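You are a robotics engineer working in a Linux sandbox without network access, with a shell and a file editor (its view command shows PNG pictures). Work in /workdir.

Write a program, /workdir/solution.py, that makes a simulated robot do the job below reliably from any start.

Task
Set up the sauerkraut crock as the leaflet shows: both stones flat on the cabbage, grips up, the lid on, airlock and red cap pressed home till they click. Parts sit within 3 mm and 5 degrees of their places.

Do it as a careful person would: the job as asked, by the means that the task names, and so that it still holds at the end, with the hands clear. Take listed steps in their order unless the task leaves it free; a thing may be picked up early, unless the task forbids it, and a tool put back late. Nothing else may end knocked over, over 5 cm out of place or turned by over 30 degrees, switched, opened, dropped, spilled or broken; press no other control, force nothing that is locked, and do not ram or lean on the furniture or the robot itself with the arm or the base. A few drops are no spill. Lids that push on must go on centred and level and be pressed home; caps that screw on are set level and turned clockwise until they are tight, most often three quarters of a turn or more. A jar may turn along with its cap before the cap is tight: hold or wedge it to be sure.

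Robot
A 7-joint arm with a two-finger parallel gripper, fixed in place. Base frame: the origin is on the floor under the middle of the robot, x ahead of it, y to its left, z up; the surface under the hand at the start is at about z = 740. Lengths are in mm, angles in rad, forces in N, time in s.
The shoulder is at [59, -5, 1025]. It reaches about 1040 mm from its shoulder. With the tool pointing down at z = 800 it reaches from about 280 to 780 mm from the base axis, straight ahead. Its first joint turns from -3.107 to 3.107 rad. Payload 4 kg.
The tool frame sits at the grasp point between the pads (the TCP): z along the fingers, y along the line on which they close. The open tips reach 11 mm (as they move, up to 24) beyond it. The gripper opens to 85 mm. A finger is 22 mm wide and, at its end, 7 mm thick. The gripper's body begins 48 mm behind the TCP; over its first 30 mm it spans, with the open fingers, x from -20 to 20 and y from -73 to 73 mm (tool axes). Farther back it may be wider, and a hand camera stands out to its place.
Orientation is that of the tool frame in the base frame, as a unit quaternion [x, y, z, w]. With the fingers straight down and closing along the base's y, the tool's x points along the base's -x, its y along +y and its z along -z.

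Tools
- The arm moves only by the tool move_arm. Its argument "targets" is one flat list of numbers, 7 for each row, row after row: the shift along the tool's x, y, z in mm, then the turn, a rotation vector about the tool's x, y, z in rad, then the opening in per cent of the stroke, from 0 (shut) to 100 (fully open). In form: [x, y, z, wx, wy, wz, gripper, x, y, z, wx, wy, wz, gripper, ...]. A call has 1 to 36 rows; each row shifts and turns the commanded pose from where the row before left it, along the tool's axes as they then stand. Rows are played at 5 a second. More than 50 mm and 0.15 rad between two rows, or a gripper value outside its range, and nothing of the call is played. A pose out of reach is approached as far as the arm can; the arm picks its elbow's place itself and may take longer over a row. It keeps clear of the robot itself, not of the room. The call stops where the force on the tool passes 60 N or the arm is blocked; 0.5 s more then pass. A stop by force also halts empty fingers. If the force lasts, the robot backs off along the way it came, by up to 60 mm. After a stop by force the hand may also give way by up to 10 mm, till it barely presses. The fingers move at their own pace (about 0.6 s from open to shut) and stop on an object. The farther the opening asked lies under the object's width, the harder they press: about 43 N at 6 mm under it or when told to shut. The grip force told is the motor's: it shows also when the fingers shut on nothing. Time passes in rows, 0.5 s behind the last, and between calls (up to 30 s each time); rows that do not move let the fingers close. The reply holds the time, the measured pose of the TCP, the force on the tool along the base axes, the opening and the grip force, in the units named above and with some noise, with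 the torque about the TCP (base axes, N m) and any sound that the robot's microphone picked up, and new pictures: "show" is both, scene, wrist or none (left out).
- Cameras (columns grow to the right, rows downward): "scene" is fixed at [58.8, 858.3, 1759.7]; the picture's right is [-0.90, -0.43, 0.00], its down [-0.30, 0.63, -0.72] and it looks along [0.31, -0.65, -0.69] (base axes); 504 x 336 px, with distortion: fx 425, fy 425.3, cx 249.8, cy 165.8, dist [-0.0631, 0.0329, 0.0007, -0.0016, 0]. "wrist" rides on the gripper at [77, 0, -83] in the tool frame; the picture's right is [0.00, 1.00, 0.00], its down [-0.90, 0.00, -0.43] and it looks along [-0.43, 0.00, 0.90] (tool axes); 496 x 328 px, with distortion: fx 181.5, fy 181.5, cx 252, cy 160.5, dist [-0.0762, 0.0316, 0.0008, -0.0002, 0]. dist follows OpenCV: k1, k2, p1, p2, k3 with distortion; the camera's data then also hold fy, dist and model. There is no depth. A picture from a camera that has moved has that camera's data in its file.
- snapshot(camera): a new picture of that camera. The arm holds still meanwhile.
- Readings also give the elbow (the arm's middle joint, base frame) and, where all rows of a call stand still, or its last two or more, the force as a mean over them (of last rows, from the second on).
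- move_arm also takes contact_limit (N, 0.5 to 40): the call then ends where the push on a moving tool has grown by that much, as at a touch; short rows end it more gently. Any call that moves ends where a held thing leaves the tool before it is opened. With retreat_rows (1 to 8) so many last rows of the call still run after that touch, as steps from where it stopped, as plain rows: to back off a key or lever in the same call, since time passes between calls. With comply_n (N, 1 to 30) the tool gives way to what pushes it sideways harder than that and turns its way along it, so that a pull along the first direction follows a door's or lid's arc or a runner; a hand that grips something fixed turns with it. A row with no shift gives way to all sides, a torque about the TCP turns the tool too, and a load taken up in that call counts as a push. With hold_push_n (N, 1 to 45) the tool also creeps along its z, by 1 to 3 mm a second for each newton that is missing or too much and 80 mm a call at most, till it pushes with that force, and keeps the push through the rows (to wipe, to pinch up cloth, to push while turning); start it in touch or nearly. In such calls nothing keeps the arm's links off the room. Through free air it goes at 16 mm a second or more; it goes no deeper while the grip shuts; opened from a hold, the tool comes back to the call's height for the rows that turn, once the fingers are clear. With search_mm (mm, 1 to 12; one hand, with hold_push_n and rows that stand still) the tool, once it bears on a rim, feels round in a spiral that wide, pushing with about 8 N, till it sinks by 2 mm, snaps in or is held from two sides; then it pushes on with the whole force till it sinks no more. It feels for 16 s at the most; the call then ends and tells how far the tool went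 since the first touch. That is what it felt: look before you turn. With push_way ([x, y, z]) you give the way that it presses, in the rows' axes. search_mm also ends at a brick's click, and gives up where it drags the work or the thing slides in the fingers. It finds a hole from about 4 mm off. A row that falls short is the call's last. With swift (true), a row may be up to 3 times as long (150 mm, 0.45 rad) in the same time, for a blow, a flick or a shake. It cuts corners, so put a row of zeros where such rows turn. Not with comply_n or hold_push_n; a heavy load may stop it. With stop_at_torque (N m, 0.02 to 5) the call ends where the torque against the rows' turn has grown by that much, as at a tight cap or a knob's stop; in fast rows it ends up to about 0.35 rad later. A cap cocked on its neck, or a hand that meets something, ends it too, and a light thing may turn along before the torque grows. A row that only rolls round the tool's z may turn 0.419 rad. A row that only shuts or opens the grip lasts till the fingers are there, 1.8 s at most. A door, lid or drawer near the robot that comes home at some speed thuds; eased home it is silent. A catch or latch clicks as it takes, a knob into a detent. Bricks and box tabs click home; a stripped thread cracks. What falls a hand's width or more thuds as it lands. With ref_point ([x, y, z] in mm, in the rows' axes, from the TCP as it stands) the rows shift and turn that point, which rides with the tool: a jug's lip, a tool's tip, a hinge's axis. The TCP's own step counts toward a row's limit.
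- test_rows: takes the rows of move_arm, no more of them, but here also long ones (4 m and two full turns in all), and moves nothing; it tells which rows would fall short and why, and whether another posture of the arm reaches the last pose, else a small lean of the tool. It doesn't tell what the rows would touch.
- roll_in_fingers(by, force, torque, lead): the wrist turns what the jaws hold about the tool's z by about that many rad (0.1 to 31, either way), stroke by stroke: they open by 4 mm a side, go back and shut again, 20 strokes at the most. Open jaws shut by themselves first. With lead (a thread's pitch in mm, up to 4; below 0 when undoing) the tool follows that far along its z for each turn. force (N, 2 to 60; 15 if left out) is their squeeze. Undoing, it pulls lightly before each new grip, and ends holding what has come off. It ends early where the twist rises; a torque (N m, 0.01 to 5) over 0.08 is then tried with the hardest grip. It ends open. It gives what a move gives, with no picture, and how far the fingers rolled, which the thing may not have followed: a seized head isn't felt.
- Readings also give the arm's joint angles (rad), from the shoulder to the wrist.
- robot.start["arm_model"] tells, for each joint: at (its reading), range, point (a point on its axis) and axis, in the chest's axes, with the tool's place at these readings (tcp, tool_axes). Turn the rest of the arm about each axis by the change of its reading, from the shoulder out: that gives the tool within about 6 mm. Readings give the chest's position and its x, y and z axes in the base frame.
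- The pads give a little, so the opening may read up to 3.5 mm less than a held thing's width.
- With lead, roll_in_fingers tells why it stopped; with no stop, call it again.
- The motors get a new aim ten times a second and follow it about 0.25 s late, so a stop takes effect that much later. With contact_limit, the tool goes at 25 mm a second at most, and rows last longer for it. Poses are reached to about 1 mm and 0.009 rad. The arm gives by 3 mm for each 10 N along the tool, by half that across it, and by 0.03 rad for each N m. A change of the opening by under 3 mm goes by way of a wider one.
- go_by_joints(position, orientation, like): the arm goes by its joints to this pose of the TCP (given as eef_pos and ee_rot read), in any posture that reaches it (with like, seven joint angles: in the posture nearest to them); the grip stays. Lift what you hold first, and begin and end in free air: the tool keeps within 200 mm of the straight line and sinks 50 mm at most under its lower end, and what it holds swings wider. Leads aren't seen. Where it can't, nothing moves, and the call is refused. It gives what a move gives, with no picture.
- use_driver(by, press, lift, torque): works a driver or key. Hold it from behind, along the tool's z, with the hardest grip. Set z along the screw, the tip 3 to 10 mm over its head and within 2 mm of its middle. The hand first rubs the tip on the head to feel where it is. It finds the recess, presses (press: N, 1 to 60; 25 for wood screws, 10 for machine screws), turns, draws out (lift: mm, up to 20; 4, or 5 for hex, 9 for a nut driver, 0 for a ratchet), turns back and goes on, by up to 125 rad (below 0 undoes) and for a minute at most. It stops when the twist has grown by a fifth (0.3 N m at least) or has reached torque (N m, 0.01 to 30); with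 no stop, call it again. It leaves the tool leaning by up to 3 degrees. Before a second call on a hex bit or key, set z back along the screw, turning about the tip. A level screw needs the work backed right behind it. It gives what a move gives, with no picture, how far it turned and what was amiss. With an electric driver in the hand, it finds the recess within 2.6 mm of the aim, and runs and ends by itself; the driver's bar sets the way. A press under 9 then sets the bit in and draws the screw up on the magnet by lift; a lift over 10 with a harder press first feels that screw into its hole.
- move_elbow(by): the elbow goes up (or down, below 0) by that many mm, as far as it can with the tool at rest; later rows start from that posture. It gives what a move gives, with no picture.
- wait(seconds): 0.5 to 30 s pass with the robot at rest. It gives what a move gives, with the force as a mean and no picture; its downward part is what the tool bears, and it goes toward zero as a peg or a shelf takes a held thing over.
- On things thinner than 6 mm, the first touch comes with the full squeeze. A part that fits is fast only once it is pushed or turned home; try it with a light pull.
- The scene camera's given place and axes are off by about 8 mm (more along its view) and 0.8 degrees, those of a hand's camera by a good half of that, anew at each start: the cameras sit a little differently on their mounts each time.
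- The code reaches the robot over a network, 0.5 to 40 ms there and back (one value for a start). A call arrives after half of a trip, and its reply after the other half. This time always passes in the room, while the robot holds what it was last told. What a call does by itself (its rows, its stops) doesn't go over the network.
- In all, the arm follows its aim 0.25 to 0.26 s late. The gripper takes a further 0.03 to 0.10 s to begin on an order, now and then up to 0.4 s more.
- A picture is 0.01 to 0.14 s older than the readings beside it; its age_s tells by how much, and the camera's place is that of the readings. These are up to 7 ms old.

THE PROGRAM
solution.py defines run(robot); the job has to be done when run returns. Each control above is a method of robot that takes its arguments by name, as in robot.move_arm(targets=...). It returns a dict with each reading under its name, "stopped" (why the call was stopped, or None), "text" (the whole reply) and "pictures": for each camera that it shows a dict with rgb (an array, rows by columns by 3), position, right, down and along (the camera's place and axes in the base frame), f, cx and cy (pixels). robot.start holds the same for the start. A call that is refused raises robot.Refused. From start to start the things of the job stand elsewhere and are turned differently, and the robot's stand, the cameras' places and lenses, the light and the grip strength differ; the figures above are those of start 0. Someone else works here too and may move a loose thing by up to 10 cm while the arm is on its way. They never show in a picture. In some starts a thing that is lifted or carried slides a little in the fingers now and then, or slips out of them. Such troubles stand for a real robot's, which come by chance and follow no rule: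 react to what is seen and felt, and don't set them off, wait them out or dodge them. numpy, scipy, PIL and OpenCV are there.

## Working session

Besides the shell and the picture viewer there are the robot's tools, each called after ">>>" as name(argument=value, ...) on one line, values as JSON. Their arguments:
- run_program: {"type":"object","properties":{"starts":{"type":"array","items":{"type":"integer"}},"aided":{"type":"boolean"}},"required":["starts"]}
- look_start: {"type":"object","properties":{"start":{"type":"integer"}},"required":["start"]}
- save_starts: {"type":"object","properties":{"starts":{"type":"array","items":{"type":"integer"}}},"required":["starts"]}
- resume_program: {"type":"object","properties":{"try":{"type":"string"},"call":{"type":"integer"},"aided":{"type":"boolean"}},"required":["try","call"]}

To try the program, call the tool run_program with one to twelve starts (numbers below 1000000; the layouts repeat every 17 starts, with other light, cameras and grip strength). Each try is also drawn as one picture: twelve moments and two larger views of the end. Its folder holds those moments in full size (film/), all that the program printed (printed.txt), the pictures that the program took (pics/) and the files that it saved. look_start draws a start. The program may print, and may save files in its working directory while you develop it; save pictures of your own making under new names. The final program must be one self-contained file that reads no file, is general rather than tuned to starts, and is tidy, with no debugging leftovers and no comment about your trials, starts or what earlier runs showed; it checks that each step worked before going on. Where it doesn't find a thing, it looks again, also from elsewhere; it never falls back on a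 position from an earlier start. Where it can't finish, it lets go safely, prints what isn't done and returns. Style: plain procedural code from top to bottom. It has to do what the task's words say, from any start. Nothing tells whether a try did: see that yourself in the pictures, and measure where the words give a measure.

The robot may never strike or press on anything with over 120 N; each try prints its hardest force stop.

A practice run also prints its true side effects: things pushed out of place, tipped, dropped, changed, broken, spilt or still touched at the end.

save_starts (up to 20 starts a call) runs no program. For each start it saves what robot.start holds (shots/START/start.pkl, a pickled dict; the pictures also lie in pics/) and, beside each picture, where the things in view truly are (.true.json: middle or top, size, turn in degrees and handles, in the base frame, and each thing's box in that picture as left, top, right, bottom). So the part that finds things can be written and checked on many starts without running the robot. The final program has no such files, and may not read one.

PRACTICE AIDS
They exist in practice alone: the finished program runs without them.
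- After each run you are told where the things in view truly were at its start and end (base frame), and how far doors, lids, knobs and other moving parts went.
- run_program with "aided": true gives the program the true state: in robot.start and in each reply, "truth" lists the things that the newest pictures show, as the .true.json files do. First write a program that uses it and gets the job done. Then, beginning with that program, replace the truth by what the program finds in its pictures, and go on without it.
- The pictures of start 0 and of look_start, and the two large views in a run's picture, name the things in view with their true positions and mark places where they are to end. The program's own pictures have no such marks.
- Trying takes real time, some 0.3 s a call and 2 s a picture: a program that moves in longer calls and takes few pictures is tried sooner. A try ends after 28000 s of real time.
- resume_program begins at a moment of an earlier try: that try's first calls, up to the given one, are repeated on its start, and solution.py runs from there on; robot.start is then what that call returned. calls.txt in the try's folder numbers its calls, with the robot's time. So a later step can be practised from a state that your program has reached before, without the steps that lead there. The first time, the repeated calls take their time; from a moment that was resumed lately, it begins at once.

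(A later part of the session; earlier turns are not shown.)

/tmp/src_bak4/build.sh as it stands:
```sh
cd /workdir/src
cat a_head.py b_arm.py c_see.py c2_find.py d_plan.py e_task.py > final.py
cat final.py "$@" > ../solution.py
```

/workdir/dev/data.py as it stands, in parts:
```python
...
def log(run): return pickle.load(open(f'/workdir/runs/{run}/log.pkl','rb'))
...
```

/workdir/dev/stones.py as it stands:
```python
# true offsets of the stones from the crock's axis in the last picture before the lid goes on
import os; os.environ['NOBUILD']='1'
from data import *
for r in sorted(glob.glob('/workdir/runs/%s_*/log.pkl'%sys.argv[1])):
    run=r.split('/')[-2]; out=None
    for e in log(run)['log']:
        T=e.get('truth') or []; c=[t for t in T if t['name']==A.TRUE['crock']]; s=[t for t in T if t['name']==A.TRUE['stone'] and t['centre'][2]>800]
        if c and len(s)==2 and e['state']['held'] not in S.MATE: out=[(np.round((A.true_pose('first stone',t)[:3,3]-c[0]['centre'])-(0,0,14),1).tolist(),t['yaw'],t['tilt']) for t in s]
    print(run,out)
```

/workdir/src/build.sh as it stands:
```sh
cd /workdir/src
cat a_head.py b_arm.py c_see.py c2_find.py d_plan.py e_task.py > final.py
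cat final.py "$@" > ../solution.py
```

>>> run_program(starts=[51,52,53,54,55,57,58,60,61,62,64,65], aided=true)

```text
start 51: the program ran to its end; ended at 125 s after 49 calls; force stops 0; side effects: none; picture: runs/022_start51/film.png
truly, at the start (base frame, mm): stoneware crock middle [408.0, -87.0, 804.0], turned -78.0 degrees; weighting stone middle [527.0, 129.0, 758.0], turned -166.0 degrees; weighting stone middle [584.0, -80.0, 758.0], turned 14.0 degrees; crock lid middle [696.0, 79.0, 758.0], turned -97.0 degrees; airlock middle [507.0, 333.0, 756.0], turned 151.0 degrees; red airlock cap middle [715.0, -89.0, 746.0], turned 89.0 degrees
truly, at the end (base frame, mm): stoneware crock middle [408.0, -87.0, 804.0], turned -78.0 degrees; weighting stone middle [527.0, 129.0, 758.0], turned -166.0 degrees; weighting stone middle [415.0, -58.0, 836.0], turned -15.0 degrees; crock lid middle [696.0, 79.0, 758.0], turned -97.0 degrees; airlock middle [507.0, 333.0, 756.0], turned 151.0 degrees; red airlock cap middle [715.0, -89.0, 746.0], turned 89.0 degrees; leaflet middle [912.0, -25.0, 873.0], turned -87.0 degrees
fir stop 0.7;   see 46 first stone False moved 2 err [1.9 0.8 0.7] dbg 0.70 0.00
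Not in place: second stone, lid, airlock, cap
END done ['first stone'] t 124.8 calls 49 pics 16 cpu 14

start 52: the program ran to its end; ended at 316 s after 151 calls; force stops 0; side effects: none; picture: runs/022_start52/film.png
truly, at the start (base frame, mm): stoneware crock middle [626.0, -247.0, 804.0], turned -70.0 degrees; weighting stone middle [740.0, 200.0, 758.0], turned -76.0 degrees; weighting stone middle [624.0, -418.0, 758.0], turned -37.0 degrees; crock lid middle [602.0, -2.0, 758.0], turned -135.0 degrees; airlock middle [434.0, 17.0, 756.0], turned 124.0 degrees; red airlock cap middle [402.0, -220.0, 746.0], turned -87.0 degrees
truly, at the end (base frame, mm): stoneware crock middle [626.0, -247.0, 804.0], turned -70.0 degrees; crock lid middle [624.0, -246.0, 879.0], turned -165.0 degrees; airlock middle [624.0, -246.0, 917.0], turned -12.0 degrees; red airlock cap middle [624.0, -246.0, 956.0], turned -177.0 degrees; leaflet middle [857.0, -248.0, 873.0], turned -85.0 degrees
fir stop 0.6; sec stop 0.2; lid stop 0.3; air stop 1.0; cap stop 4.0; The crock is set up.
END done ['airlock', 'cap', 'first stone', 'lid', 'second stone'] t 315.9 calls 151 pics 33 cpu 21

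start 53: the program ran to its end; ended at 426 s after 221 calls; force stops 0; side effects: none; picture: runs/022_start53/film.png
truly, at the start (base frame, mm): stoneware crock middle [703.0, -37.0, 804.0], turned 89.0 degrees; weighting stone middle [519.0, 150.0, 758.0], turned 43.0 degrees; weighting stone middle [718.0, -196.0, 758.0], turned 68.0 degrees; crock lid middle [735.0, 206.0, 758.0], turned -90.0 degrees; airlock middle [517.0, 386.0, 756.0], turned 27.0 degrees; red airlock cap middle [583.0, -87.0, 746.0], turned 25.0 degrees
truly, at the end (base frame, mm): stoneware crock middle [703.0, -37.0, 804.0], turned 89.0 degrees; crock lid middle [704.0, -38.0, 879.0], turned -109.0 degrees; airlock middle [704.0, -38.0, 917.0], turned 134.0 degrees; red airlock cap middle [704.0, -38.0, 956.0], turned -20.0 degrees
fir stop 0.3; fir stop 0.2; sec stop 0.1;   ! 95 187.2 ['play', 'rise', 'pick', 'move'] [] stopped in row 5: the held thing left the tool; the commanded pose is now the measured one [733.6 206.4 853.3] 0.2
lid stop 3.8;   ! 157 295.4 ['play', 'travel', 'hover', 'line_up'] ['heard: thud'] stopped in row 9: the held thing left the tool; the commanded pose is now the measured one [489.6 398.7 921.7] 0.0
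  see 163 airlock True moved 59 err [ 0.   1.1 -0.5] dbg 0.52 0.83
air stop 1.8; cap stop 6.4; cap stop 0.0; The crock is set up.
END done ['airlock', 'cap', 'first stone', 'lid', 'second stone'] t 425.8 calls 221 pics 44 cpu 31

start 54: the program ran to its end; ended at 373 s after 190 calls; force stops 0; side effects: none; picture: runs/022_start54/film.png
truly, at the start (base frame, mm): stoneware crock middle [656.0, -176.0, 804.0], turned 5.0 degrees; weighting stone middle [488.0, -35.0, 758.0], turned 6.0 degrees; weighting stone middle [413.0, -288.0, 758.0], turned -158.0 degrees; crock lid middle [694.0, 41.0, 758.0], turned -104.0 degrees; airlock middle [532.0, 84.0, 756.0], turned -105.0 degrees; red airlock cap middle [730.0, -312.0, 746.0], turned 79.0 degrees; airlock holder middle [600.0, 195.0, 756.0], turned -90.0 degrees
truly, at the end (base frame, mm): stoneware crock middle [656.0, -176.0, 804.0], turned 5.0 degrees; crock lid middle [657.0, -175.0, 879.0], turned -122.0 degrees; airlock middle [657.0, -175.0, 917.0], turned 137.0 degrees; red airlock cap middle [657.0, -175.0, 956.0], turned 93.0 degrees; airlock holder middle [600.0, 195.0, 756.0], turned -90.0 degrees
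  see 28 first stone False moved 0 err [ 93.4 -35.    0. ] dbg 0.02 0.00
  see 31 first stone True moved 100 err [-0.9 -1.1  0. ] dbg 0.41 0.94
fir stop 0.4; sec stop 0.1; lid stop 0.4;   hand 115 airlock [-2.1  0.1  0.2] tilt 90
  ! 135 259.4 ['play', 'travel', 'hover', 'line_up'] ['heard: thud'] stopped in row 13: the held thing left the tool; the commanded pose is now the measured one [529.3  73.5 971.8] 0.1
  see 140 airlock True moved 78 err [ 0.4  0.7 -0.5] dbg 0.55 0.89
air stop 0.7; cap stop 0.2; The crock is set up.
END done ['airlock', 'cap', 'first stone', 'lid', 'second stone'] t 372.6 calls 190 pics 39 cpu 26

start 55: the program ran to its end; ended at 330 s after 158 calls; force stops 0; side effects: none; picture: runs/022_start55/film.png
truly, at the start (base frame, mm): stoneware crock middle [662.0, -17.0, 804.0], turned 83.0 degrees; weighting stone middle [408.0, 182.0, 758.0], turned 16.0 degrees; weighting stone middle [515.0, -207.0, 758.0], turned -97.0 degrees; crock lid middle [734.0, 319.0, 758.0], turned 92.0 degrees; airlock middle [562.0, 152.0, 756.0], turned -49.0 degrees; red airlock cap middle [466.0, -32.0, 746.0], turned -95.0 degrees; airlock holder middle [550.0, 345.0, 756.0], turned -90.0 degrees
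truly, at the end (base frame, mm): stoneware crock middle [662.0, -17.0, 804.0], turned 83.0 degrees; crock lid middle [664.0, -17.0, 879.0], turned 62.0 degrees; airlock middle [664.0, -17.0, 917.0], turned 166.0 degrees; red airlock cap middle [664.0, -17.0, 956.0], turned 175.0 degrees; airlock holder middle [550.0, 345.0, 756.0], turned -90.0 degrees
fir stop 0.4;   see 42 second stone False moved 0 err [-26.7 -63.9   0. ] dbg 0.06 0.00
  see 44 second stone True moved 69 err [-0.1  0.3  0. ] dbg 0.79 0.81
sec stop 0.1; lid stop 0.3; air stop 0.4; cap stop 0.2; The crock is set up.
END done ['airlock', 'cap', 'first stone', 'lid', 'second stone'] t 329.9 calls 158 pics 36 cpu 24

start 57: the program ran to its end; ended at 337 s after 158 calls; force stops 0; side effects: none; picture: runs/022_start57/film.png
truly, at the start (base frame, mm): stoneware crock middle [664.0, -145.0, 804.0], turned 158.0 degrees; weighting stone middle [435.0, -43.0, 758.0], turned -164.0 degrees; weighting stone middle [743.0, -357.0, 758.0], turned 66.0 degrees; crock lid middle [701.0, 89.0, 758.0], turned -86.0 degrees; airlock middle [527.0, 206.0, 756.0], turned 131.0 degrees; red airlock cap middle [472.0, -296.0, 746.0], turned -1.0 degrees
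truly, at the end (base frame, mm): stoneware crock middle [664.0, -145.0, 804.0], turned 158.0 degrees; crock lid middle [662.0, -144.0, 879.0], turned -116.0 degrees; airlock middle [662.0, -144.0, 917.0], turned 42.0 degrees; red airlock cap middle [662.0, -144.0, 956.0], turned -16.0 degrees; airlock holder middle [565.0, 144.0, 756.0], turned -93.0 degrees
fir stop 0.0; sec stop -0.9; lid stop 0.2;   see 111 airlock False moved 0 err [ 14.7 -55.5  -0.5] dbg 0.07 0.00
  see 113 airlock True moved 47 err [ 2.5 -9.8 -0.5] dbg 0.26 0.49
  see 116 airlock True moved 10 err [ 0.2  0.2 -0.5] dbg 0.63 0.97
air stop 1.3; cap stop 2.2; The crock is set up.
END done ['airlock', 'cap', 'first stone', 'lid', 'second stone'] t 337.1 calls 158 pics 36 cpu 22

start 58: the program ran to its end; ended at 816 s after 539 calls; force stops 0; side effects: none; picture: runs/022_start58/film.png
truly, at the start (base frame, mm): stoneware crock middle [708.0, -128.0, 804.0], turned -119.0 degrees; weighting stone middle [458.0, -43.0, 758.0], turned 47.0 degrees; weighting stone middle [524.0, -242.0, 758.0], turned 129.0 degrees; crock lid middle [525.0, 134.0, 758.0], turned -18.0 degrees; airlock middle [797.0, 192.0, 756.0], turned 113.0 degrees; red airlock cap middle [769.0, -323.0, 746.0], turned 55.0 degrees
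truly, at the end (base frame, mm): stoneware crock middle [708.0, -128.0, 804.0], turned -119.0 degrees; crock lid middle [709.0, -129.0, 879.0], turned -93.0 degrees; airlock middle [709.0, -129.0, 917.0], turned 176.0 degrees; red airlock cap middle [709.0, -129.0, 956.0], turned 69.0 degrees; airlock holder middle [687.0, 164.0, 756.0], turned -55.0 degrees
 0. ] dbg 0.25 0.00
  see 104 first stone False moved 1 err [-0.6 -1.   0. ] dbg 0.24 0.00
  see 114 first stone False moved 1 err [ 0.  -0.6  0. ] dbg 0.24 0.00
  see 128 first stone False moved 1 err [ 0.4 -0.6  0. ] dbg 0.24 0.00
  see 139 first stone False moved 1 err [ 0.  -0.4  0. ] dbg 0.25 0.00
  see 149 first stone False moved 1 err [ 0.7 -0.4  0. ] dbg 0.27 0.00
  see 157 first stone False moved 1 err [ 0.  -0.4  0. ] dbg 0.25 0.00
  see 165 first stone False moved 1 err [-0.1 -0.5  0. ] dbg 0.25 0.00
  see 174 first stone False moved 0 err [-0.1 -0.2  0. ] dbg 0.23 0.00
  see 184 first stone False moved 1 err [-0.1 -0.3  0. ] dbg 0.25 0.00
  see 199 first stone False moved 1 err [ 0.1 -0.4  0. ] dbg 0.26 0.00
  see 210 first stone False moved 1 err [0.6 0.1 0. ] dbg 0.27 0.00
  see 219 first stone False moved 0 err [-0.  -0.5  0. ] dbg 0.26 0.00
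  see 229 first stone False moved 0 err [-0.1 -0.3  0. ] dbg 0.24 0.00
  see 239 first stone False moved 0 err [ 0.1 -0.1  0. ] dbg 0.25 0.00
  see 247 first stone False moved 1 err [ 0.4 -0.4  0. ] dbg 0.26 0.00
  see 255 first stone False moved 1 err [ 0.4 -0.5  0. ] dbg 0.27 0.00
  see 267 first stone False moved 0 err [-0.5 -0.1  0. ] dbg 0.25 0.00
  see 277 first stone False moved 1 err [ 0.4 -0.4  0. ] dbg 0.25 0.00
  see 286 first stone False moved 0 err [ 0.3 -0.3  0. ] dbg 0.23 0.00
  see 294 first stone False moved 0 err [-0.  -0.4  0. ] dbg 0.28 0.00
  see 303 first stone False moved 1 err [ 0.3 -0.6  0. ] dbg 0.27 0.00
  see 313 first stone False moved 0 err [ 0.1 -0.3  0. ] dbg 0.24 0.00
  see 322 first stone False moved 1 err [ 0.4 -0.5  0. ] dbg 0.22 0.00
  see 333 first stone False moved 1 err [ 0.1 -0.2  0. ] dbg 0.25 0.00
  see 342 first stone False moved 1 err [-0.4 -0.3  0. ] dbg 0.23 0.00
  see 353 first stone False moved 0 err [ 0.3 -0.   0. ] dbg 0.23 0.00
  see 362 first stone False moved 0 err [-0.1 -0.7  0. ] dbg 0.23 0.00
  see 370 first stone False moved 0 err [ 0.  -0.3  0. ] dbg 0.27 0.00
  see 379 first stone False moved 1 err [-0.1 -0.7  0. ] dbg 0.25 0.00
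  see 387 first stone False moved 0 err [-0.2 -0.2  0. ] dbg 0.24 0.00
sec stop -0.1; lid stop 0.2;   hand 462 airlock [ 1.1  0.  -2.3] tilt 90
air stop 22.2; air stop 22.1;   hand 499 airlock [-1.7  0.   0.9] tilt 1
air stop 22.4;   hand 506 airlock [-1.6 -0.   0.9] tilt 1
air stop 0.3; cap stop 0.6; The crock is set up.
END done ['airlock', 'cap', 'first stone', 'lid', 'second stone'] t 816.1 calls 539 pics 146 cpu 60

start 60: the program ran to its end; ended at 327 s after 165 calls; force stops 0; side effects: none; picture: runs/022_start60/film.png
truly, at the start (base frame, mm): stoneware crock middle [584.0, -77.0, 804.0], turned 100.0 degrees; weighting stone middle [754.0, 100.0, 758.0], turned -31.0 degrees; weighting stone middle [756.0, -200.0, 758.0], turned 56.0 degrees; crock lid middle [764.0, 322.0, 758.0], turned -22.0 degrees; airlock middle [505.0, 308.0, 756.0], turned -179.0 degrees; red airlock cap middle [586.0, -221.0, 746.0], turned -61.0 degrees
truly, at the end (base frame, mm): stoneware crock middle [584.0, -77.0, 804.0], turned 100.0 degrees; crock lid middle [584.0, -79.0, 879.0], turned -82.0 degrees; airlock middle [584.0, -79.0, 917.0], turned 162.0 degrees; red airlock cap middle [584.0, -79.0, 956.0], turned -31.0 degrees; airlock holder middle [600.0, 345.0, 756.0], turned -90.0 degrees
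  see 28 first stone True moved 2 err [ 2.1 -1.9  0. ] dbg 0.79 0.97
fir stop 0.5; sec stop 0.7; sec stop 0.0; lid stop 0.2; air stop 0.5; cap stop 1.3; The crock is set up.
END done ['airlock', 'cap', 'first stone', 'lid', 'second stone'] t 326.8 calls 165 pics 33 cpu 19

start 61: the program ran to its end; ended at 345 s after 176 calls; force stops 0; side effects: none; picture: runs/022_start61/film.png
truly, at the start (base frame, mm): stoneware crock middle [608.0, 65.0, 804.0], turned 87.0 degrees; weighting stone middle [482.0, 240.0, 758.0], turned -165.0 degrees; weighting stone middle [693.0, -189.0, 758.0], turned 14.0 degrees; crock lid middle [676.0, 251.0, 758.0], turned 11.0 degrees; airlock middle [505.0, 527.0, 756.0], turned -83.0 degrees; red airlock cap middle [521.0, -82.0, 746.0], turned -76.0 degrees
truly, at the end (base frame, mm): stoneware crock middle [608.0, 65.0, 804.0], turned 87.0 degrees; crock lid middle [607.0, 66.0, 879.0], turned -3.0 degrees; airlock middle [607.0, 66.0, 917.0], turned 180.0 degrees; red airlock cap middle [607.0, 66.0, 956.0], turned -1.0 degrees; airlock holder middle [550.0, 445.0, 756.0], turned -90.0 degrees
  ! 24 66.2 ['play', 'rise', 'pick', 'move'] ['heard: thud'] None [481.4 243.5 853.7] 0.0
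  ! 25 67.1 ['play', 'travel', 'overlook', 'search'] [] stopped in row 2: the held thing left the tool; the commanded pose is now the measured one [480.8 241.3 861.8] 0.0
  see 39 first stone False moved 0 err [53.7 47.9  0. ] dbg 0.16 0.00
  see 41 first stone True moved 72 err [ 0.1 -0.4  0. ] dbg 0.56 0.88
  ! 49 103.2 ['play', 'rise', 'pick', 'move'] [] stopped in row 5: the held thing left the tool; the commanded pose is now the measured one [425.5 196.7 856.8] 0.1
  ! 62 120.5 ['play', 'travel', 'overlook', 'search'] [] stopped in row 3: the held thing left the tool; the commanded pose is now the measured one [422.1 192.  871.7] 0.0
fir stop 0.2; sec stop 0.3; lid stop 0.0; air stop 1.3; cap stop 0.8; The crock is set up.
END done ['airlock', 'cap', 'first stone', 'lid', 'second stone'] t 345.2 calls 176 pics 41 cpu 23

start 62: the program ran to its end; ended at 316 s after 153 calls; force stops 0; side effects: none; picture: runs/022_start62/film.png
truly, at the start (base frame, mm): stoneware crock middle [560.0, 288.0, 804.0], turned -129.0 degrees; weighting stone middle [338.0, 409.0, 758.0], turned -118.0 degrees; weighting stone middle [723.0, 433.0, 758.0], turned 109.0 degrees; crock lid middle [467.0, 593.0, 758.0], turned 52.0 degrees; airlock middle [226.0, 686.0, 756.0], turned 108.0 degrees; red airlock cap middle [578.0, 466.0, 746.0], turned 148.0 degrees; airlock holder middle [286.0, 633.0, 756.0], turned -45.0 degrees
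truly, at the end (base frame, mm): stoneware crock middle [561.0, 288.0, 804.0], turned -129.0 degrees; crock lid middle [562.0, 289.0, 879.0], turned 22.0 degrees; airlock middle [562.0, 289.0, 917.0], turned 46.0 degrees; red airlock cap middle [562.0, 289.0, 956.0], turned 134.0 degrees; airlock holder middle [286.0, 633.0, 756.0], turned -45.0 degrees
fir stop 0.0; sec stop 1.9; lid stop 0.2;   hand 95 airlock [ 1.   0.  -3.2] tilt 90
  hand 116 airlock [-1.2 -0.2 -1.4] tilt 0
air stop 1.8; cap stop 5.8; The crock is set up.
END done ['airlock', 'cap', 'first stone', 'lid', 'second stone'] t 316.1 calls 153 pics 34 cpu 20

start 64: the program ran to its end; ended at 305 s after 145 calls; force stops 0; side effects: none; picture: runs/022_start64/film.png
truly, at the start (base frame, mm): stoneware crock middle [186.0, 613.0, 804.0], turned -174.0 degrees; weighting stone middle [80.0, 398.0, 758.0], turned 51.0 degrees; weighting stone middle [365.0, 495.0, 758.0], turned 162.0 degrees; crock lid middle [-66.0, 709.0, 758.0], turned -81.0 degrees; airlock middle [68.0, 540.0, 756.0], turned 1.0 degrees; red airlock cap middle [395.0, 746.0, 746.0], turned 6.0 degrees; airlock holder middle [-245.0, 600.0, 756.0], turned 0.0 degrees
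truly, at the end (base frame, mm): stoneware crock middle [186.0, 613.0, 804.0], turned -174.0 degrees; crock lid middle [186.0, 615.0, 879.0], turned -111.0 degrees; airlock middle [186.0, 615.0, 917.0], turned 88.0 degrees; red airlock cap middle [186.0, 615.0, 956.0], turned 21.0 degrees; airlock holder middle [-245.0, 600.0, 756.0], turned 0.0 degrees
fir stop -0.3; sec stop -0.8; lid stop 0.1; air stop 0.6; cap stop -0.0; The crock is set up.
END done ['airlock', 'cap', 'first stone', 'lid', 'second stone'] t 304.9 calls 144 pics 34 cpu 21

start 65: the program ran to its end; ended at 322 s after 150 calls; force stops 0; side effects: none; picture: runs/022_start65/film.png
truly, at the start (base frame, mm): stoneware crock middle [625.0, -84.0, 804.0], turned 99.0 degrees; weighting stone middle [574.0, 115.0, 758.0], turned 2.0 degrees; weighting stone middle [493.0, -309.0, 758.0], turned 98.0 degrees; crock lid middle [743.0, 193.0, 758.0], turned -90.0 degrees; airlock middle [725.0, 364.0, 756.0], turned 97.0 degrees; red airlock cap middle [744.0, 70.0, 746.0], turned -109.0 degrees
truly, at the end (base frame, mm): stoneware crock middle [625.0, -84.0, 804.0], turned 99.0 degrees; crock lid middle [625.0, -84.0, 879.0], turned -121.0 degrees; airlock middle [625.0, -84.0, 917.0], turned -163.0 degrees; red airlock cap middle [625.0, -84.0, 956.0], turned -123.0 degrees
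fir stop 0.3;   ! 42 100.6 ['play', 'travel', 'overlook', 'search'] [] stopped in row 1: the held thing left the tool; the commanded pose is now the measured one [573.9 112.1 855.8] 0.0
sec stop 0.1; lid stop -0.9; air stop 2.5; cap stop 0.4; The crock is set up.
END done ['airlock', 'cap', 'first stone', 'lid', 'second stone'] t 321.7 calls 150 pics 36 cpu 22
```

```bash
cd /workdir
python dev/stones.py 022; cat > dev/calls.py <<'EOF'
import os; os.environ['NOBUILD']='1'
from data import *
L=log(sys.argv[1])['log']
for i,e in enumerate(L,1):
    if int(sys.argv[2])<=i<=int(sys.argv[3]): print(i,e['time_s'],'/'.join(e['stack'][:4]),np.array(e['eef_pos']),'op',e['opening'],'F',np.array(e['wrist_force']),'PIC'*bool(e.get('pictures')),str(e['stopped'] or '')[:30])
EOF
python dev/calls.py 022_start51 30 49 | cut -c1-120;  python dev/calls.py 022_start58 33 60 | grep PIC | cut -c1-120
```

```text
022_start51 None
022_start52 [([0.0, -0.0, 0.0], 150.0, 0), ([-1.0, -1.0, 0.0], -30.0, 0)]
022_start53 [([-1.0, -2.0, 0.0], 0.0, 0), ([-1.0, 1.0, 0.0], 180.0, 0)]
022_start54 [([-0.3, -1.8, 0.0], -16.0, 0), ([0.8, -1.0, 0.0], 165.0, 0)]
022_start55 [([-0.5, -1.0, 0.0], 1.0, 0), ([1.0, 1.0, 0.0], 180.0, 0)]
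022_start57 [([-1.2, 0.2, 0.0], -135.0, 0), ([-1.5, -0.9, 0.0], 43.0, 0)]
022_start58 [([2.7, -0.8, 0.0], -16.0, 0), ([1.8, 2.0, 0.0], 165.0, 0)]
022_start60 [([-1.0, -1.5, 0.0], -91.0, 0), ([1.0, 0.5, 0.0], 91.0, 0)]
022_start61 [([1.0, 2.0, 0.0], 180.0, 0), ([0.0, -1.0, 0.0], 0.0, 0)]
022_start62 [([-2.0, 1.0, 0.0], -120.0, 0), ([-0.0, 0.0, 0.0], 60.0, 0)]
022_start64 [([-0.0, 0.2, 0.0], 75.0, 0), ([0.0, 0.8, 0.0], -105.0, 0)]
022_start65 [([0.7, -0.8, 0.0], -16.0, 0), ([-0.2, 1.0, 0.0], 165.0, 0)]
30 80.5 play/rise/let_go/move [413.9 -61.6 936.4] op 25.3 F [ 0.7  1.4 -0.4]  
31 81.7 play/rise/let_go/move [414.  -61.6 936. ] op 25.3 F [-0.4  0.1 -0.5]  
32 86.2 play/travel/overlook/look_round [ 504.8  -65.2 1060.9] op 25.3 F [ 0.5  0.6 -0.5]  
33 87.3 fingers/overlook/look_round/search [ 504.3  -65.6 1060.6] op 84.7 F [ 0.3 -0.1  0.3]  
34 88.1 look/overlook/look_round/search [ 504.3  -65.6 1060.6] op 84.7 F [ 0.3 -0.2 -0.6] PIC 
35 92.9 play/travel/overlook/look_round [ 473.   176.8 1059.6] op 84.7 F [ 0.2 -0.2  0.1]  
36 93.6 look/overlook/look_round/search [ 473.   176.7 1059.6] op 84.7 F [0.6 0.9 0. ] PIC 
37 98.3 play/travel/overlook/look_round [ 668.1  125.2 1059.1] op 84.7 F [ 0.3 -0.1 -0.8]  
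38 99.0 look/overlook/look_round/search [ 667.4  126.  1059.2] op 84.7 F [ 1.  -0.1  0.3] PIC 
39 103.6 play/travel/overlook/look_round [ 673.   -89.3 1059.3] op 84.7 F [0.  0.1 0.6]  
40 104.8 play/travel/overlook/look_round [ 672.8  -89.6 1058.9] op 84.7 F [-0.1  0.1 -0.2]  
41 105.6 look/overlook/look_round/search [ 672.8  -89.6 1059. ] op 84.7 F [0.9 0.  0.4] PIC 
42 110.2 play/travel/overlook/look_round [ 605.2 -295.5 1059.6] op 84.7 F [0.3 0.1 0.2]  
43 110.9 look/overlook/look_round/search [ 605.2 -295.7 1059.3] op 84.7 F [-0.8  0.7  0.5] PIC 
44 115.5 play/travel/overlook/look_round [ 404.5 -289.6 1058.3] op 84.7 F [-0.5  0.3 -0.6]  
45 116.7 play/travel/overlook/look_round [ 405.  -289.6 1058.1] op 84.7 F [-0.1 -0.1 -0.3]  
46 117.5 look/overlook/look_round/search [ 405.  -289.6 1058.2] op 84.7 F [ 0.1 -0.1  0.9] PIC 
47 122.8 play/travel/overlook/run [ 535.3  -69.2 1058.5] op 84.7 F [ 0.6  0.5 -0.3]  
48 124.0 play/travel/overlook/run [ 535.   -69.5 1058.7] op 84.7 F [0.9 0.1 0.4]  
49 124.8 look/overlook/run/run [ 535.   -69.5 1058.7] op 84.7 F [-0.8  1.   0.1] PIC 
35 78.3 look/approach/pick/move [461.3 -45.4 784.5] op 40.7 F [0.4 0.8 0.1] PIC 
40 88.0 look/hover/line_up/insert [681.1 -95.1 939.1] op 14.1 F [ 0.4 -0.4 -1.9] PIC 
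48 101.9 look/overlook/search/set_in_place [ 681.3 -123.2  948.2] op 85.1 F [-0.3  0.1  0.3] PIC 
52 107.2 look/approach/pick/move [ 720.  -101.7  932.3] op 27.6 F [-0.1 -0.7  0.8] PIC 
56 113.3 look/approach/pick/move [ 717.1 -103.7  862.1] op 27.6 F [-0.5  0.3  1. ] PIC 
59 117.0 look/approach/pick/move [ 717.6 -102.2  933.6] op 27.6 F [0.8 0.2 0.4] PIC 
```

```bash
cd /workdir; ls; ls src dev; wc -l src/*.py; cat src/build.sh
```

```text
dev
pics
runs
shots
solution.py
src
start0
viz
dev:
calls.py
data.py
drops.py
ec.py
ec2.py
eh.py
ev.py
ex1.py
ex2.py
ex3.py
ex4.py
ex5.py
ex6.py
f1.py
f2.py
f3.py
fake.py
hand.py
lib0.py
links.py
m1.py
m2.py
m2_005_start7.npy
m2_006_start9.npy
m3.py
m4.py
m5.py
m_005_start7.npy
m_006_start9.npy
mont.py
placed.py
pp.py
pres.py
resume.py
sh.py
slides.py
st2.py
stones.py
sub.py
t1.py
t2.py
t3.py
t4.py
t5.py
t6.py
vis0.py

src:
a_head.py
b_arm.py
build.sh
c2_find.py
c_see.py
d_plan.py
e_task.py
final.py
shim_check.py
shim_fix.py
shim_log.py
shim_probe.py
shim_resume.py
shim_survey.py
shim_truth.py
   182 src/a_head.py
   224 src/b_arm.py
   251 src/c2_find.py
   274 src/c_see.py
   175 src/d_plan.py
   306 src/e_task.py
  1412 src/final.py
    27 src/shim_check.py
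    19 src/shim_fix.py
    30 src/shim_log.py
    19 src/shim_probe.py
     9 src/shim_resume.py
     6 src/shim_survey.py
    44 src/shim_truth.py
  2978 total
cd /workdir/src
cat a_head.py b_arm.py c_see.py c2_find.py d_plan.py e_task.py > final.py
cat final.py "$@" > ../solution.py
```

```bash
cd /workdir; cat src/a_head.py src/b_arm.py
```

```text
"""Set up the sauerkraut crock: two stones, the lid, the airlock and its red cap.

Lengths are in mm and angles in rad. A pose is a 4x4 matrix. Each thing's frame has its origin
at the foot of its axis (for a stone, the axis of the whole disc) and z up along it.
"""
import itertools
import re

import cv2
import numpy as np
from scipy.ndimage import map_coordinates
from scipy.optimize import least_squares
from scipy.spatial import ConvexHull
from scipy.spatial.transform import Rotation

TABLE = 740.0
SHOULDER = np.array([60.0, 0.0, 1025.0])
UPPER_ARM, FOREARM, HAND = 420.8, 314.3, 309.7
JOINT_LOW = np.array([-3.05, -2.2, -3.05, 0.035, -3.05, -2.04, -3.05])
JOINT_HIGH = np.array([3.05, 2.2, 3.05, 2.53, 3.05, 2.04, 3.05])
STROKE = 85.0
HOVER = 70.0
LEAFLET = (420, 193, 265)

KIND = {"crock": "crock", "lid": "lid", "cap": "cap", "holder": "holder",
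        "first stone": "stone", "second stone": "stone", "airlock": "airlock"}
# What each part sits on, and how far above that thing's origin.
SEAT = {"first stone": ("crock", 78.0), "second stone": ("crock", 78.0), "lid": ("crock", 121.0),
        "airlock": ("lid", 14.0), "cap": ("airlock", 74.5)}
MATE = {"first stone": "second stone", "second stone": "first stone"}

# All that the program knows about the robot and the room; run() fills it.
W = {}


# ---------------------------------------------------------------- poses

def shift(x=0.0, y=0.0, z=0.0):
    pose = np.eye(4)
    pose[:3, 3] = x, y, z
    return pose


def turn(x=0.0, y=0.0, z=0.0):
    pose = np.eye(4)
    pose[:3, :3] = cv2.Rodrigues(np.array([x, y, z], float))[0]
    return pose


def inverse(pose):
    return np.linalg.inv(pose)


def apply(pose, points):
    return np.asarray(points, float) @ pose[:3, :3].T + pose[:3, 3]


def rotvec(pose):
    return Rotation.from_matrix(pose[:3, :3]).as_rotvec()


def apart(a, b):
    """Distance and angle between two poses."""
    return np.linalg.norm(a[:3, 3] - b[:3, 3]), np.linalg.norm(rotvec(inverse(a) @ b))


def blend(a, b, share):
    pose = a @ turn(*share * rotvec(inverse(a) @ b))
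    pose[:3, 3] = a[:3, 3] + share * (b[:3, 3] - a[:3, 3])
    return pose


def wrap(angle):
    return (angle + np.pi) % (2 * np.pi) - np.pi


def raised(pose, height):
    return shift(z=height) @ pose


def tool_pose(point, heading, lean):
    """Fingers down, the camera's side toward `heading`, the tips swung that way by `lean`."""
    return shift(*point) @ turn(z=heading) @ turn(x=np.pi) @ turn(y=lean)


def heading_of(tool):
    return np.arctan2(tool[0, 1], -tool[1, 1])


def polar(point):
    """Bearing and distance of a point, seen from the shoulder."""
    x, y = point[0] - SHOULDER[0], point[1] - SHOULDER[1]
    return np.arctan2(y, x), np.hypot(x, y)


def from_polar(bearing, radius, z):
    return np.array([SHOULDER[0] + radius * np.cos(bearing), SHOULDER[1] + radius * np.sin(bearing), z])


def headings(count):
    return np.arange(count) * 2 * np.pi / count


# ---------------------------------------------------------------- shapes

def ring(radius, z, count=72):
    angle = headings(count)
    return np.column_stack([radius * np.cos(angle), radius * np.sin(angle), np.full(count, z)])


def rings(*profile):
    return np.vstack([ring(radius, z) for radius, z in profile])


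def corners(box):
    return np.array(list(itertools.product(box[0:2], box[2:4], box[4:6])), float)


def half_disc(radius, flat, z):
    angle = np.linspace(np.arcsin(flat / radius), np.pi - np.arcsin(flat / radius), 37)
    return np.column_stack([radius * np.cos(angle), radius * np.sin(angle), np.full(37, z)])


def turned_skin(*profile):
    """Points about 5 mm apart on a surface of revolution."""
    points = []
    for a, b in itertools.pairwise(np.array(profile, float)):
        for radius, z in np.linspace(a, b, int(np.linalg.norm(b - a) / 5) + 2):
            points.append(ring(radius, z, int(1.25 * radius) + 1))
    return np.vstack(points)


def box_skin(box):
    """Points about 5 mm apart that fill a box."""
    axes = [np.linspace(a, b, int((b - a) / 5) + 2) for a, b in zip(box[0::2], box[1::2])]
    return np.array(list(itertools.product(*axes)))


BAR = (-20.5, 20.5, 19.0, 33.0, 17.5, 36.0)
BOUNDS = {"stone": (-58.5, 58.5, 1.5, 58.5, 0, 36), "lid": (-73.5, 73.5, -73.5, 73.5, 0, 36),
          "airlock": (-15.5, 15.5, -15.5, 15.5, 0, 84), "cap": (-19, 19, -19, 19, 0, 13),
          "holder": (-35, 35, -35, 35, 0, 32), "crock": (-76, 76, -76, 76, 0, 128)}
DISC = turned_skin((58.5, 0), (58.5, 17.5), (0, 17.5))
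SKIN = {"crock": turned_skin((76, 0), (76, 128), (63, 128), (63, 78)),
        "stone": np.vstack([DISC[DISC[:, 1] > 1], box_skin(BAR)]),
        "lid": turned_skin((73.5, 5), (73.5, 11), (19.5, 20), (19.5, 36), (0, 36)),
        "airlock": turned_skin((4, 0), (4, 22), (15.5, 22), (15.5, 84), (0, 84)),
        "cap": turned_skin((18.75, 0), (18.75, 13), (0, 13)),
        "holder": box_skin(BOUNDS["holder"])}
# The airlock's frame when it lies with its middle over the origin and its stem along x.
LYING = shift(42, 0, 15.5) @ turn(y=-np.pi / 2)


def middle(name, pose):
    return apply(pose, np.reshape(BOUNDS[KIND[name]], (3, 2)).mean(1))


def resting(kind, x, y, heading, z=TABLE):
    """The pose of a part that lies flat with its middle over x, y."""
    pose = shift(x, y, z) @ turn(z=heading)
    return pose @ LYING if kind == "airlock" else pose @ shift(y=-30 if kind == "stone" else 0)


def tip_reach(opening):
    """How far the fingertips stand beyond the TCP."""
    return 24 - 13 * (np.clip(opening, 0, STROKE) / STROKE) ** 2.3


def finger_boxes(opening):
    """The finger on the +y side as boxes (x, y and z ranges) in the tool frame."""
    y, tip = opening / 2, tip_reach(opening)
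    return [(-11, 11, y, y + 7, tip - 38, tip), (-8, 8, y + 7, y + 11.5, tip - 38, tip - 9),
            (-11, 11, y, y + 20, tip - 47, tip - 37), (-11, 11, y, y + 32, tip - 64, tip - 46),
            (-11, 11, y, max(y + 32, 66.5), -100, tip - 63), (-20, 20, 0.6 * y, y + 12, -85, tip - 42)]


def hand_boxes(opening):
    """The +y half of fingers, palm, connector, wrist and camera."""
    return finger_boxes(opening) + [
        (-38, 38, 0, 22, -150, -62), (-27, 27, 0, 38, -150, -62), (-51, 0, 0, 15, -145, -70),
        (-50, 50, 0, 30, -365, -140), (-36, 36, 0, 50, -365, -140),
        (20, 106, 0, 28, -130, -72), (20, 98, 0, 50, -200, -122)]


# ---------------------------------------------------------------- reach and room

def joints_for(tool):
    """Joint angles with the elbow up for a tool pose, or None where it is out of reach."""
    wrist = tool[:3, 3] - HAND * tool[:3, 2]
    bearing, radius = polar(wrist)
    rise = wrist[2] - SHOULDER[2]
    bend = (radius ** 2 + rise ** 2 - UPPER_ARM ** 2 - FOREARM ** 2) / (2 * UPPER_ARM * FOREARM)
    if abs(bend) > 1 or radius < 230:
        return None
    elbow = np.arccos(bend)
    pitch = np.arctan2(radius, rise) - np.arctan2(FOREARM * np.sin(elbow), UPPER_ARM + FOREARM * bend)
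    m = (turn(z=bearing) @ turn(y=pitch + elbow)).T @ tool
    return np.array([bearing, pitch, 0, elbow, -np.arctan2(m[1, 2], m[0, 2]),
                     np.arccos(np.clip(m[2, 2], -1, 1)), wrap(np.pi - np.arctan2(m[2, 1], -m[2, 0]))])


def joint_margin(tool):
    """How far the arm is from a joint's end, a straight elbow or a straight wrist."""
    joints = joints_for(tool)
    if joints is None:
        return -1.0
    return min((joints - JOINT_LOW).min(), (JOINT_HIGH - joints).min(), joints[3] - 0.1, joints[5] - 0.1)


def obstacles(*without):
    """Points on everything that stands on the table, but for the things named."""
    skins = [apply(pose, SKIN[KIND[name]]) for name, pose in W["things"].items() if name not in without]
    return np.vstack(skins + [W["leaflet"]])


def box_gap(boxes, local):
    """Least distance from boxes to points in their frame, 40 at most."""
    low, high = np.array(boxes)[:, 0::2], np.array(boxes)[:, 1::2]
    near = local[((local > low.min(0) - 40) & (local < high.max(0) + 40)).all(1), None]
    outside = np.maximum(np.maximum(low - near, near - high), 0)
    return np.sqrt((outside ** 2).sum(2).min(initial=1600))


def hand_gap(tool, opening, points):
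    local = apply(inverse(tool), points)
    local[:, 1] = np.abs(local[:, 1])
    return box_gap(hand_boxes(opening), local)


def strain(tool, opening, points, hover=HOVER):
    """A price for coming straight down to a tool pose: 0 is easy, inf can't be done."""
    way = [raised(tool, height) for height in (hover, hover / 2, 12, 0)]
    margin = min(joint_margin(way[0]), joint_margin(tool))
    if margin < 0.15:
        return np.inf
    gap = min(hand_gap(pose, opening, points) for pose in way)
    if gap < 0.5:
        return np.inf
    return 6 * max(0.45 - margin, 0) + 0.03 * max(10 - gap, 0) ** 2


def within_reach(tool):
    """The pose itself, or the nearest one toward the shoulder that the elbow can stretch to."""
    wrist = tool[:3, 3] - HAND * tool[:3, 2]
    bearing, radius = polar(wrist)
    excess = max(radius - np.sqrt(max(728 ** 2 - (wrist[2] - SHOULDER[2]) ** 2, 0)), 0)
    return shift(-excess * np.cos(bearing), -excess * np.sin(bearing)) @ tool


def sweep(start, end):
    """Poses from start to end round the shoulder; the camera never swings through the arm's side."""
    ends = []
    for pose in (start, end):
        bearing, radius = polar(pose[:3, 3])
        ends.append([bearing, radius, pose[2, 3], wrap(heading_of(pose) - bearing)])
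    leans = [turn(z=-heading_of(pose)) @ shift(*-pose[:3, 3]) @ pose for pose in (start, end)]
    change = np.abs(np.subtract(*ends))
    length = np.linalg.norm(change[:3] * [max(ends[0][1], ends[1][1]), 1, 1])
    angle = change[0] + change[3] + apart(*leans)[1]
    count = int(max(length / 30, angle / 0.11)) + 1
    poses = []
    for share in np.arange(1, count + 1) / count:
        bearing, radius, z, heading = np.add(np.multiply(ends[0], 1 - share), np.multiply(ends[1], share))
        pose = shift(*from_polar(bearing, radius, z)) @ turn(z=bearing + heading) @ blend(*leans, share)
        poses.append(within_reach(pose))
    return poses


def least_gap(poses, opening, points):
    """The least room, up to 18 mm, that hand and held part have along a way; -1 if the arm can't follow."""
    joints = [joints_for(pose) for pose in poses]
    if min(map(joint_margin, poses)) < 0.06 or any(np.abs(a - b).max() > 1 for a, b in itertools.pairwise(joints)):
        return -1.0
    gaps = [hand_gap(pose, opening, points) for pose in poses]
    if W["held"]:
        bounds = [BOUNDS[KIND[W["held"]]]]
        gaps += [box_gap(bounds, apply(inverse(pose @ W["in hand"]), points)) for pose in poses]
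    return min(gaps + [18])


def climb(pose, z, opening, points):
    """The roomiest way from a pose up to the height z: straight up, or slanting to some side."""
    best, room = None, min(least_gap([pose], opening, points), 18) - 0.5
    for aside, way in [(0, 0)] + list(itertools.product((30, 70, 140), polar(pose[:3, 3])[0] + np.pi + headings(8))):
        top = shift(aside * np.cos(way), aside * np.sin(way), z - pose[2, 3]) @ pose
        poses = [pose] + [within_reach(blend(pose, top, share)) for share in np.linspace(0, 1, 13)[1:]]
        gap = least_gap(poses, opening, points) - aside / 100
        if best is None or gap > best[0]:
            best = (gap, poses)
        if gap > room - aside / 100:
            break
    return best[1] if best[0] > 0 else None


def route(goal, opening):
    """Tool poses that lead to the goal clear of everything, or None."""
    start, points = W["aim"], obstacles(W["held"])
    if apart(start, goal)[0] < 110:
        poses = sweep(start, goal) + [goal]
        if least_gap(poses, opening, points) > max(least_gap([start, goal], opening, points) - 2, 0):
            return poses
    tallest = max([apply(pose, SKIN[KIND[name]])[:, 2].max() for name, pose in W["things"].items()
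                   if name != W["held"]], default=TABLE)
    lowest = max(start[2, 3], goal[2, 3], tallest + 70)
    for extra, (furthest, upright) in itertools.product((0, 60, 130), ((900, False), (600, False), (560, True))):
        up, down = (climb(pose, lowest + extra, opening, points) for pose in (start, goal))
        if up and down:
            turns = []
            for top in (up[-1], down[-1]):
                bearing, radius = polar(top[:3, 3])
                point = from_polar(bearing, min(radius, furthest), top[2, 3])
                turns.append(tool_pose(point, heading_of(top), 0) if upright else shift(*point - top[:3, 3]) @ top)
            across = [pose for a, b in itertools.pairwise([up[-1], *turns, down[-1]]) for pose in sweep(a, b)]
            if least_gap(across, opening, points) > 15:
                return up + across + down[::-1]
    return None


# ---------------------------------------------------------------- moving

def note(reply):
    """Keep the readings of a reply, and take in a click or the loss of the held part."""
    W["tool"] = shift(*reply["eef_pos"])
    W["tool"][:3, :3] = Rotation.from_quat(reply["ee_rot"]).as_matrix()
    W["opening"] = reply["opening"]
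    name = W["held"]
    if name and W["opening"] < W["width"] - 4:
        W["things"][name] = resting(KIND[name], *middle(name, W["tool"] @ W["in hand"])[:2], 0)
        W["held"] = None
    elif name and re.search("heard.*(snap|click)", reply["text"]):
        W["seated"].add(name)
    return reply


def play(poses, step=40.0, **options):
    """Take the tool through these poses in straight lines; tells whether it went unstopped."""
    rows = []
    for a, b in itertools.pairwise([W["aim"]] + poses):
        distance, angle = apart(a, b)
        count = int(np.ceil(max(distance / step, angle / 0.13) - 1e-6))
        for here, there in itertools.pairwise(blend(a, b, k / count) for k in range(count + 1) if count):
            row = inverse(here) @ there
            rows.append([*row[:3, 3], *rotvec(row), 100 * W["asked"] / STROKE])
    for first in range(0, len(rows), 36):
        reply = note(W["robot"].move_arm(targets=np.ravel(rows[first:first + 36]).tolist(), **options))
        if reply["stopped"]:
            W["aim"] = W["tool"]
            return False
    W["aim"] = poses[-1]
    if "contact_limit" not in options:
        if apart(poses[-1], W["tool"])[0] > 1.5:
            note(W["robot"].wait(seconds=0.7))
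        distance, angle = apart(poses[-1], W["tool"])
        W["aim"] = blend(poses[-1], W["tool"], 0.3 if distance < 3 and angle < 0.03 else 1)
    return True


def fingers(opening):
    W["asked"] = float(np.clip(opening, 0, STROKE))
    note(W["robot"].move_arm(targets=[0.0] * 6 + [100 * W["asked"] / STROKE]))


def go_by_joints(goal):
    like = joints_for(goal)
    if like is None:
        return False
    try:
        note(W["robot"].go_by_joints(position=goal[:3, 3].tolist(), like=like.tolist(),
                                     orientation=Rotation.from_matrix(goal[:3, :3]).as_quat().tolist()))
    except W["robot"].Refused:
        return False
    W["aim"] = W["tool"]
    return True


def travel(goal):
    """Bring the tool to a pose in free air; tells whether it got there."""
    held = W["held"]
    for _ in range(2):
        poses = route(goal, W["opening"])
        if poses is None:
            return False
        play(poses)
        distance, angle = apart(goal, W["tool"])
        if W["held"] != held:
            return False
        if distance < 4 and angle < 0.04:
            return True
        rise(max(1080 - W["aim"][2, 3], 10))
        go_by_joints(W["aim"])
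    return False


def feel(goal, force, step=4.0):
    """Go straight toward a pose and stop at a touch; tells whether there was one."""
    start = W["aim"]
    if play([goal], step, contact_limit=force):
        return False
    way = (goal - start)[:3, 3]
    W["aim"] = blend(start, goal, (W["tool"] - start)[:3, 3] @ way / max(way @ way, 1))
    return True


def rise(height):
    """Go straight up, and toward the shoulder only where the arm is too short for that."""
    return play([within_reach(raised(W["aim"], part * height)) for part in (0.1, 0.3, 0.6, 1)], 25)
```

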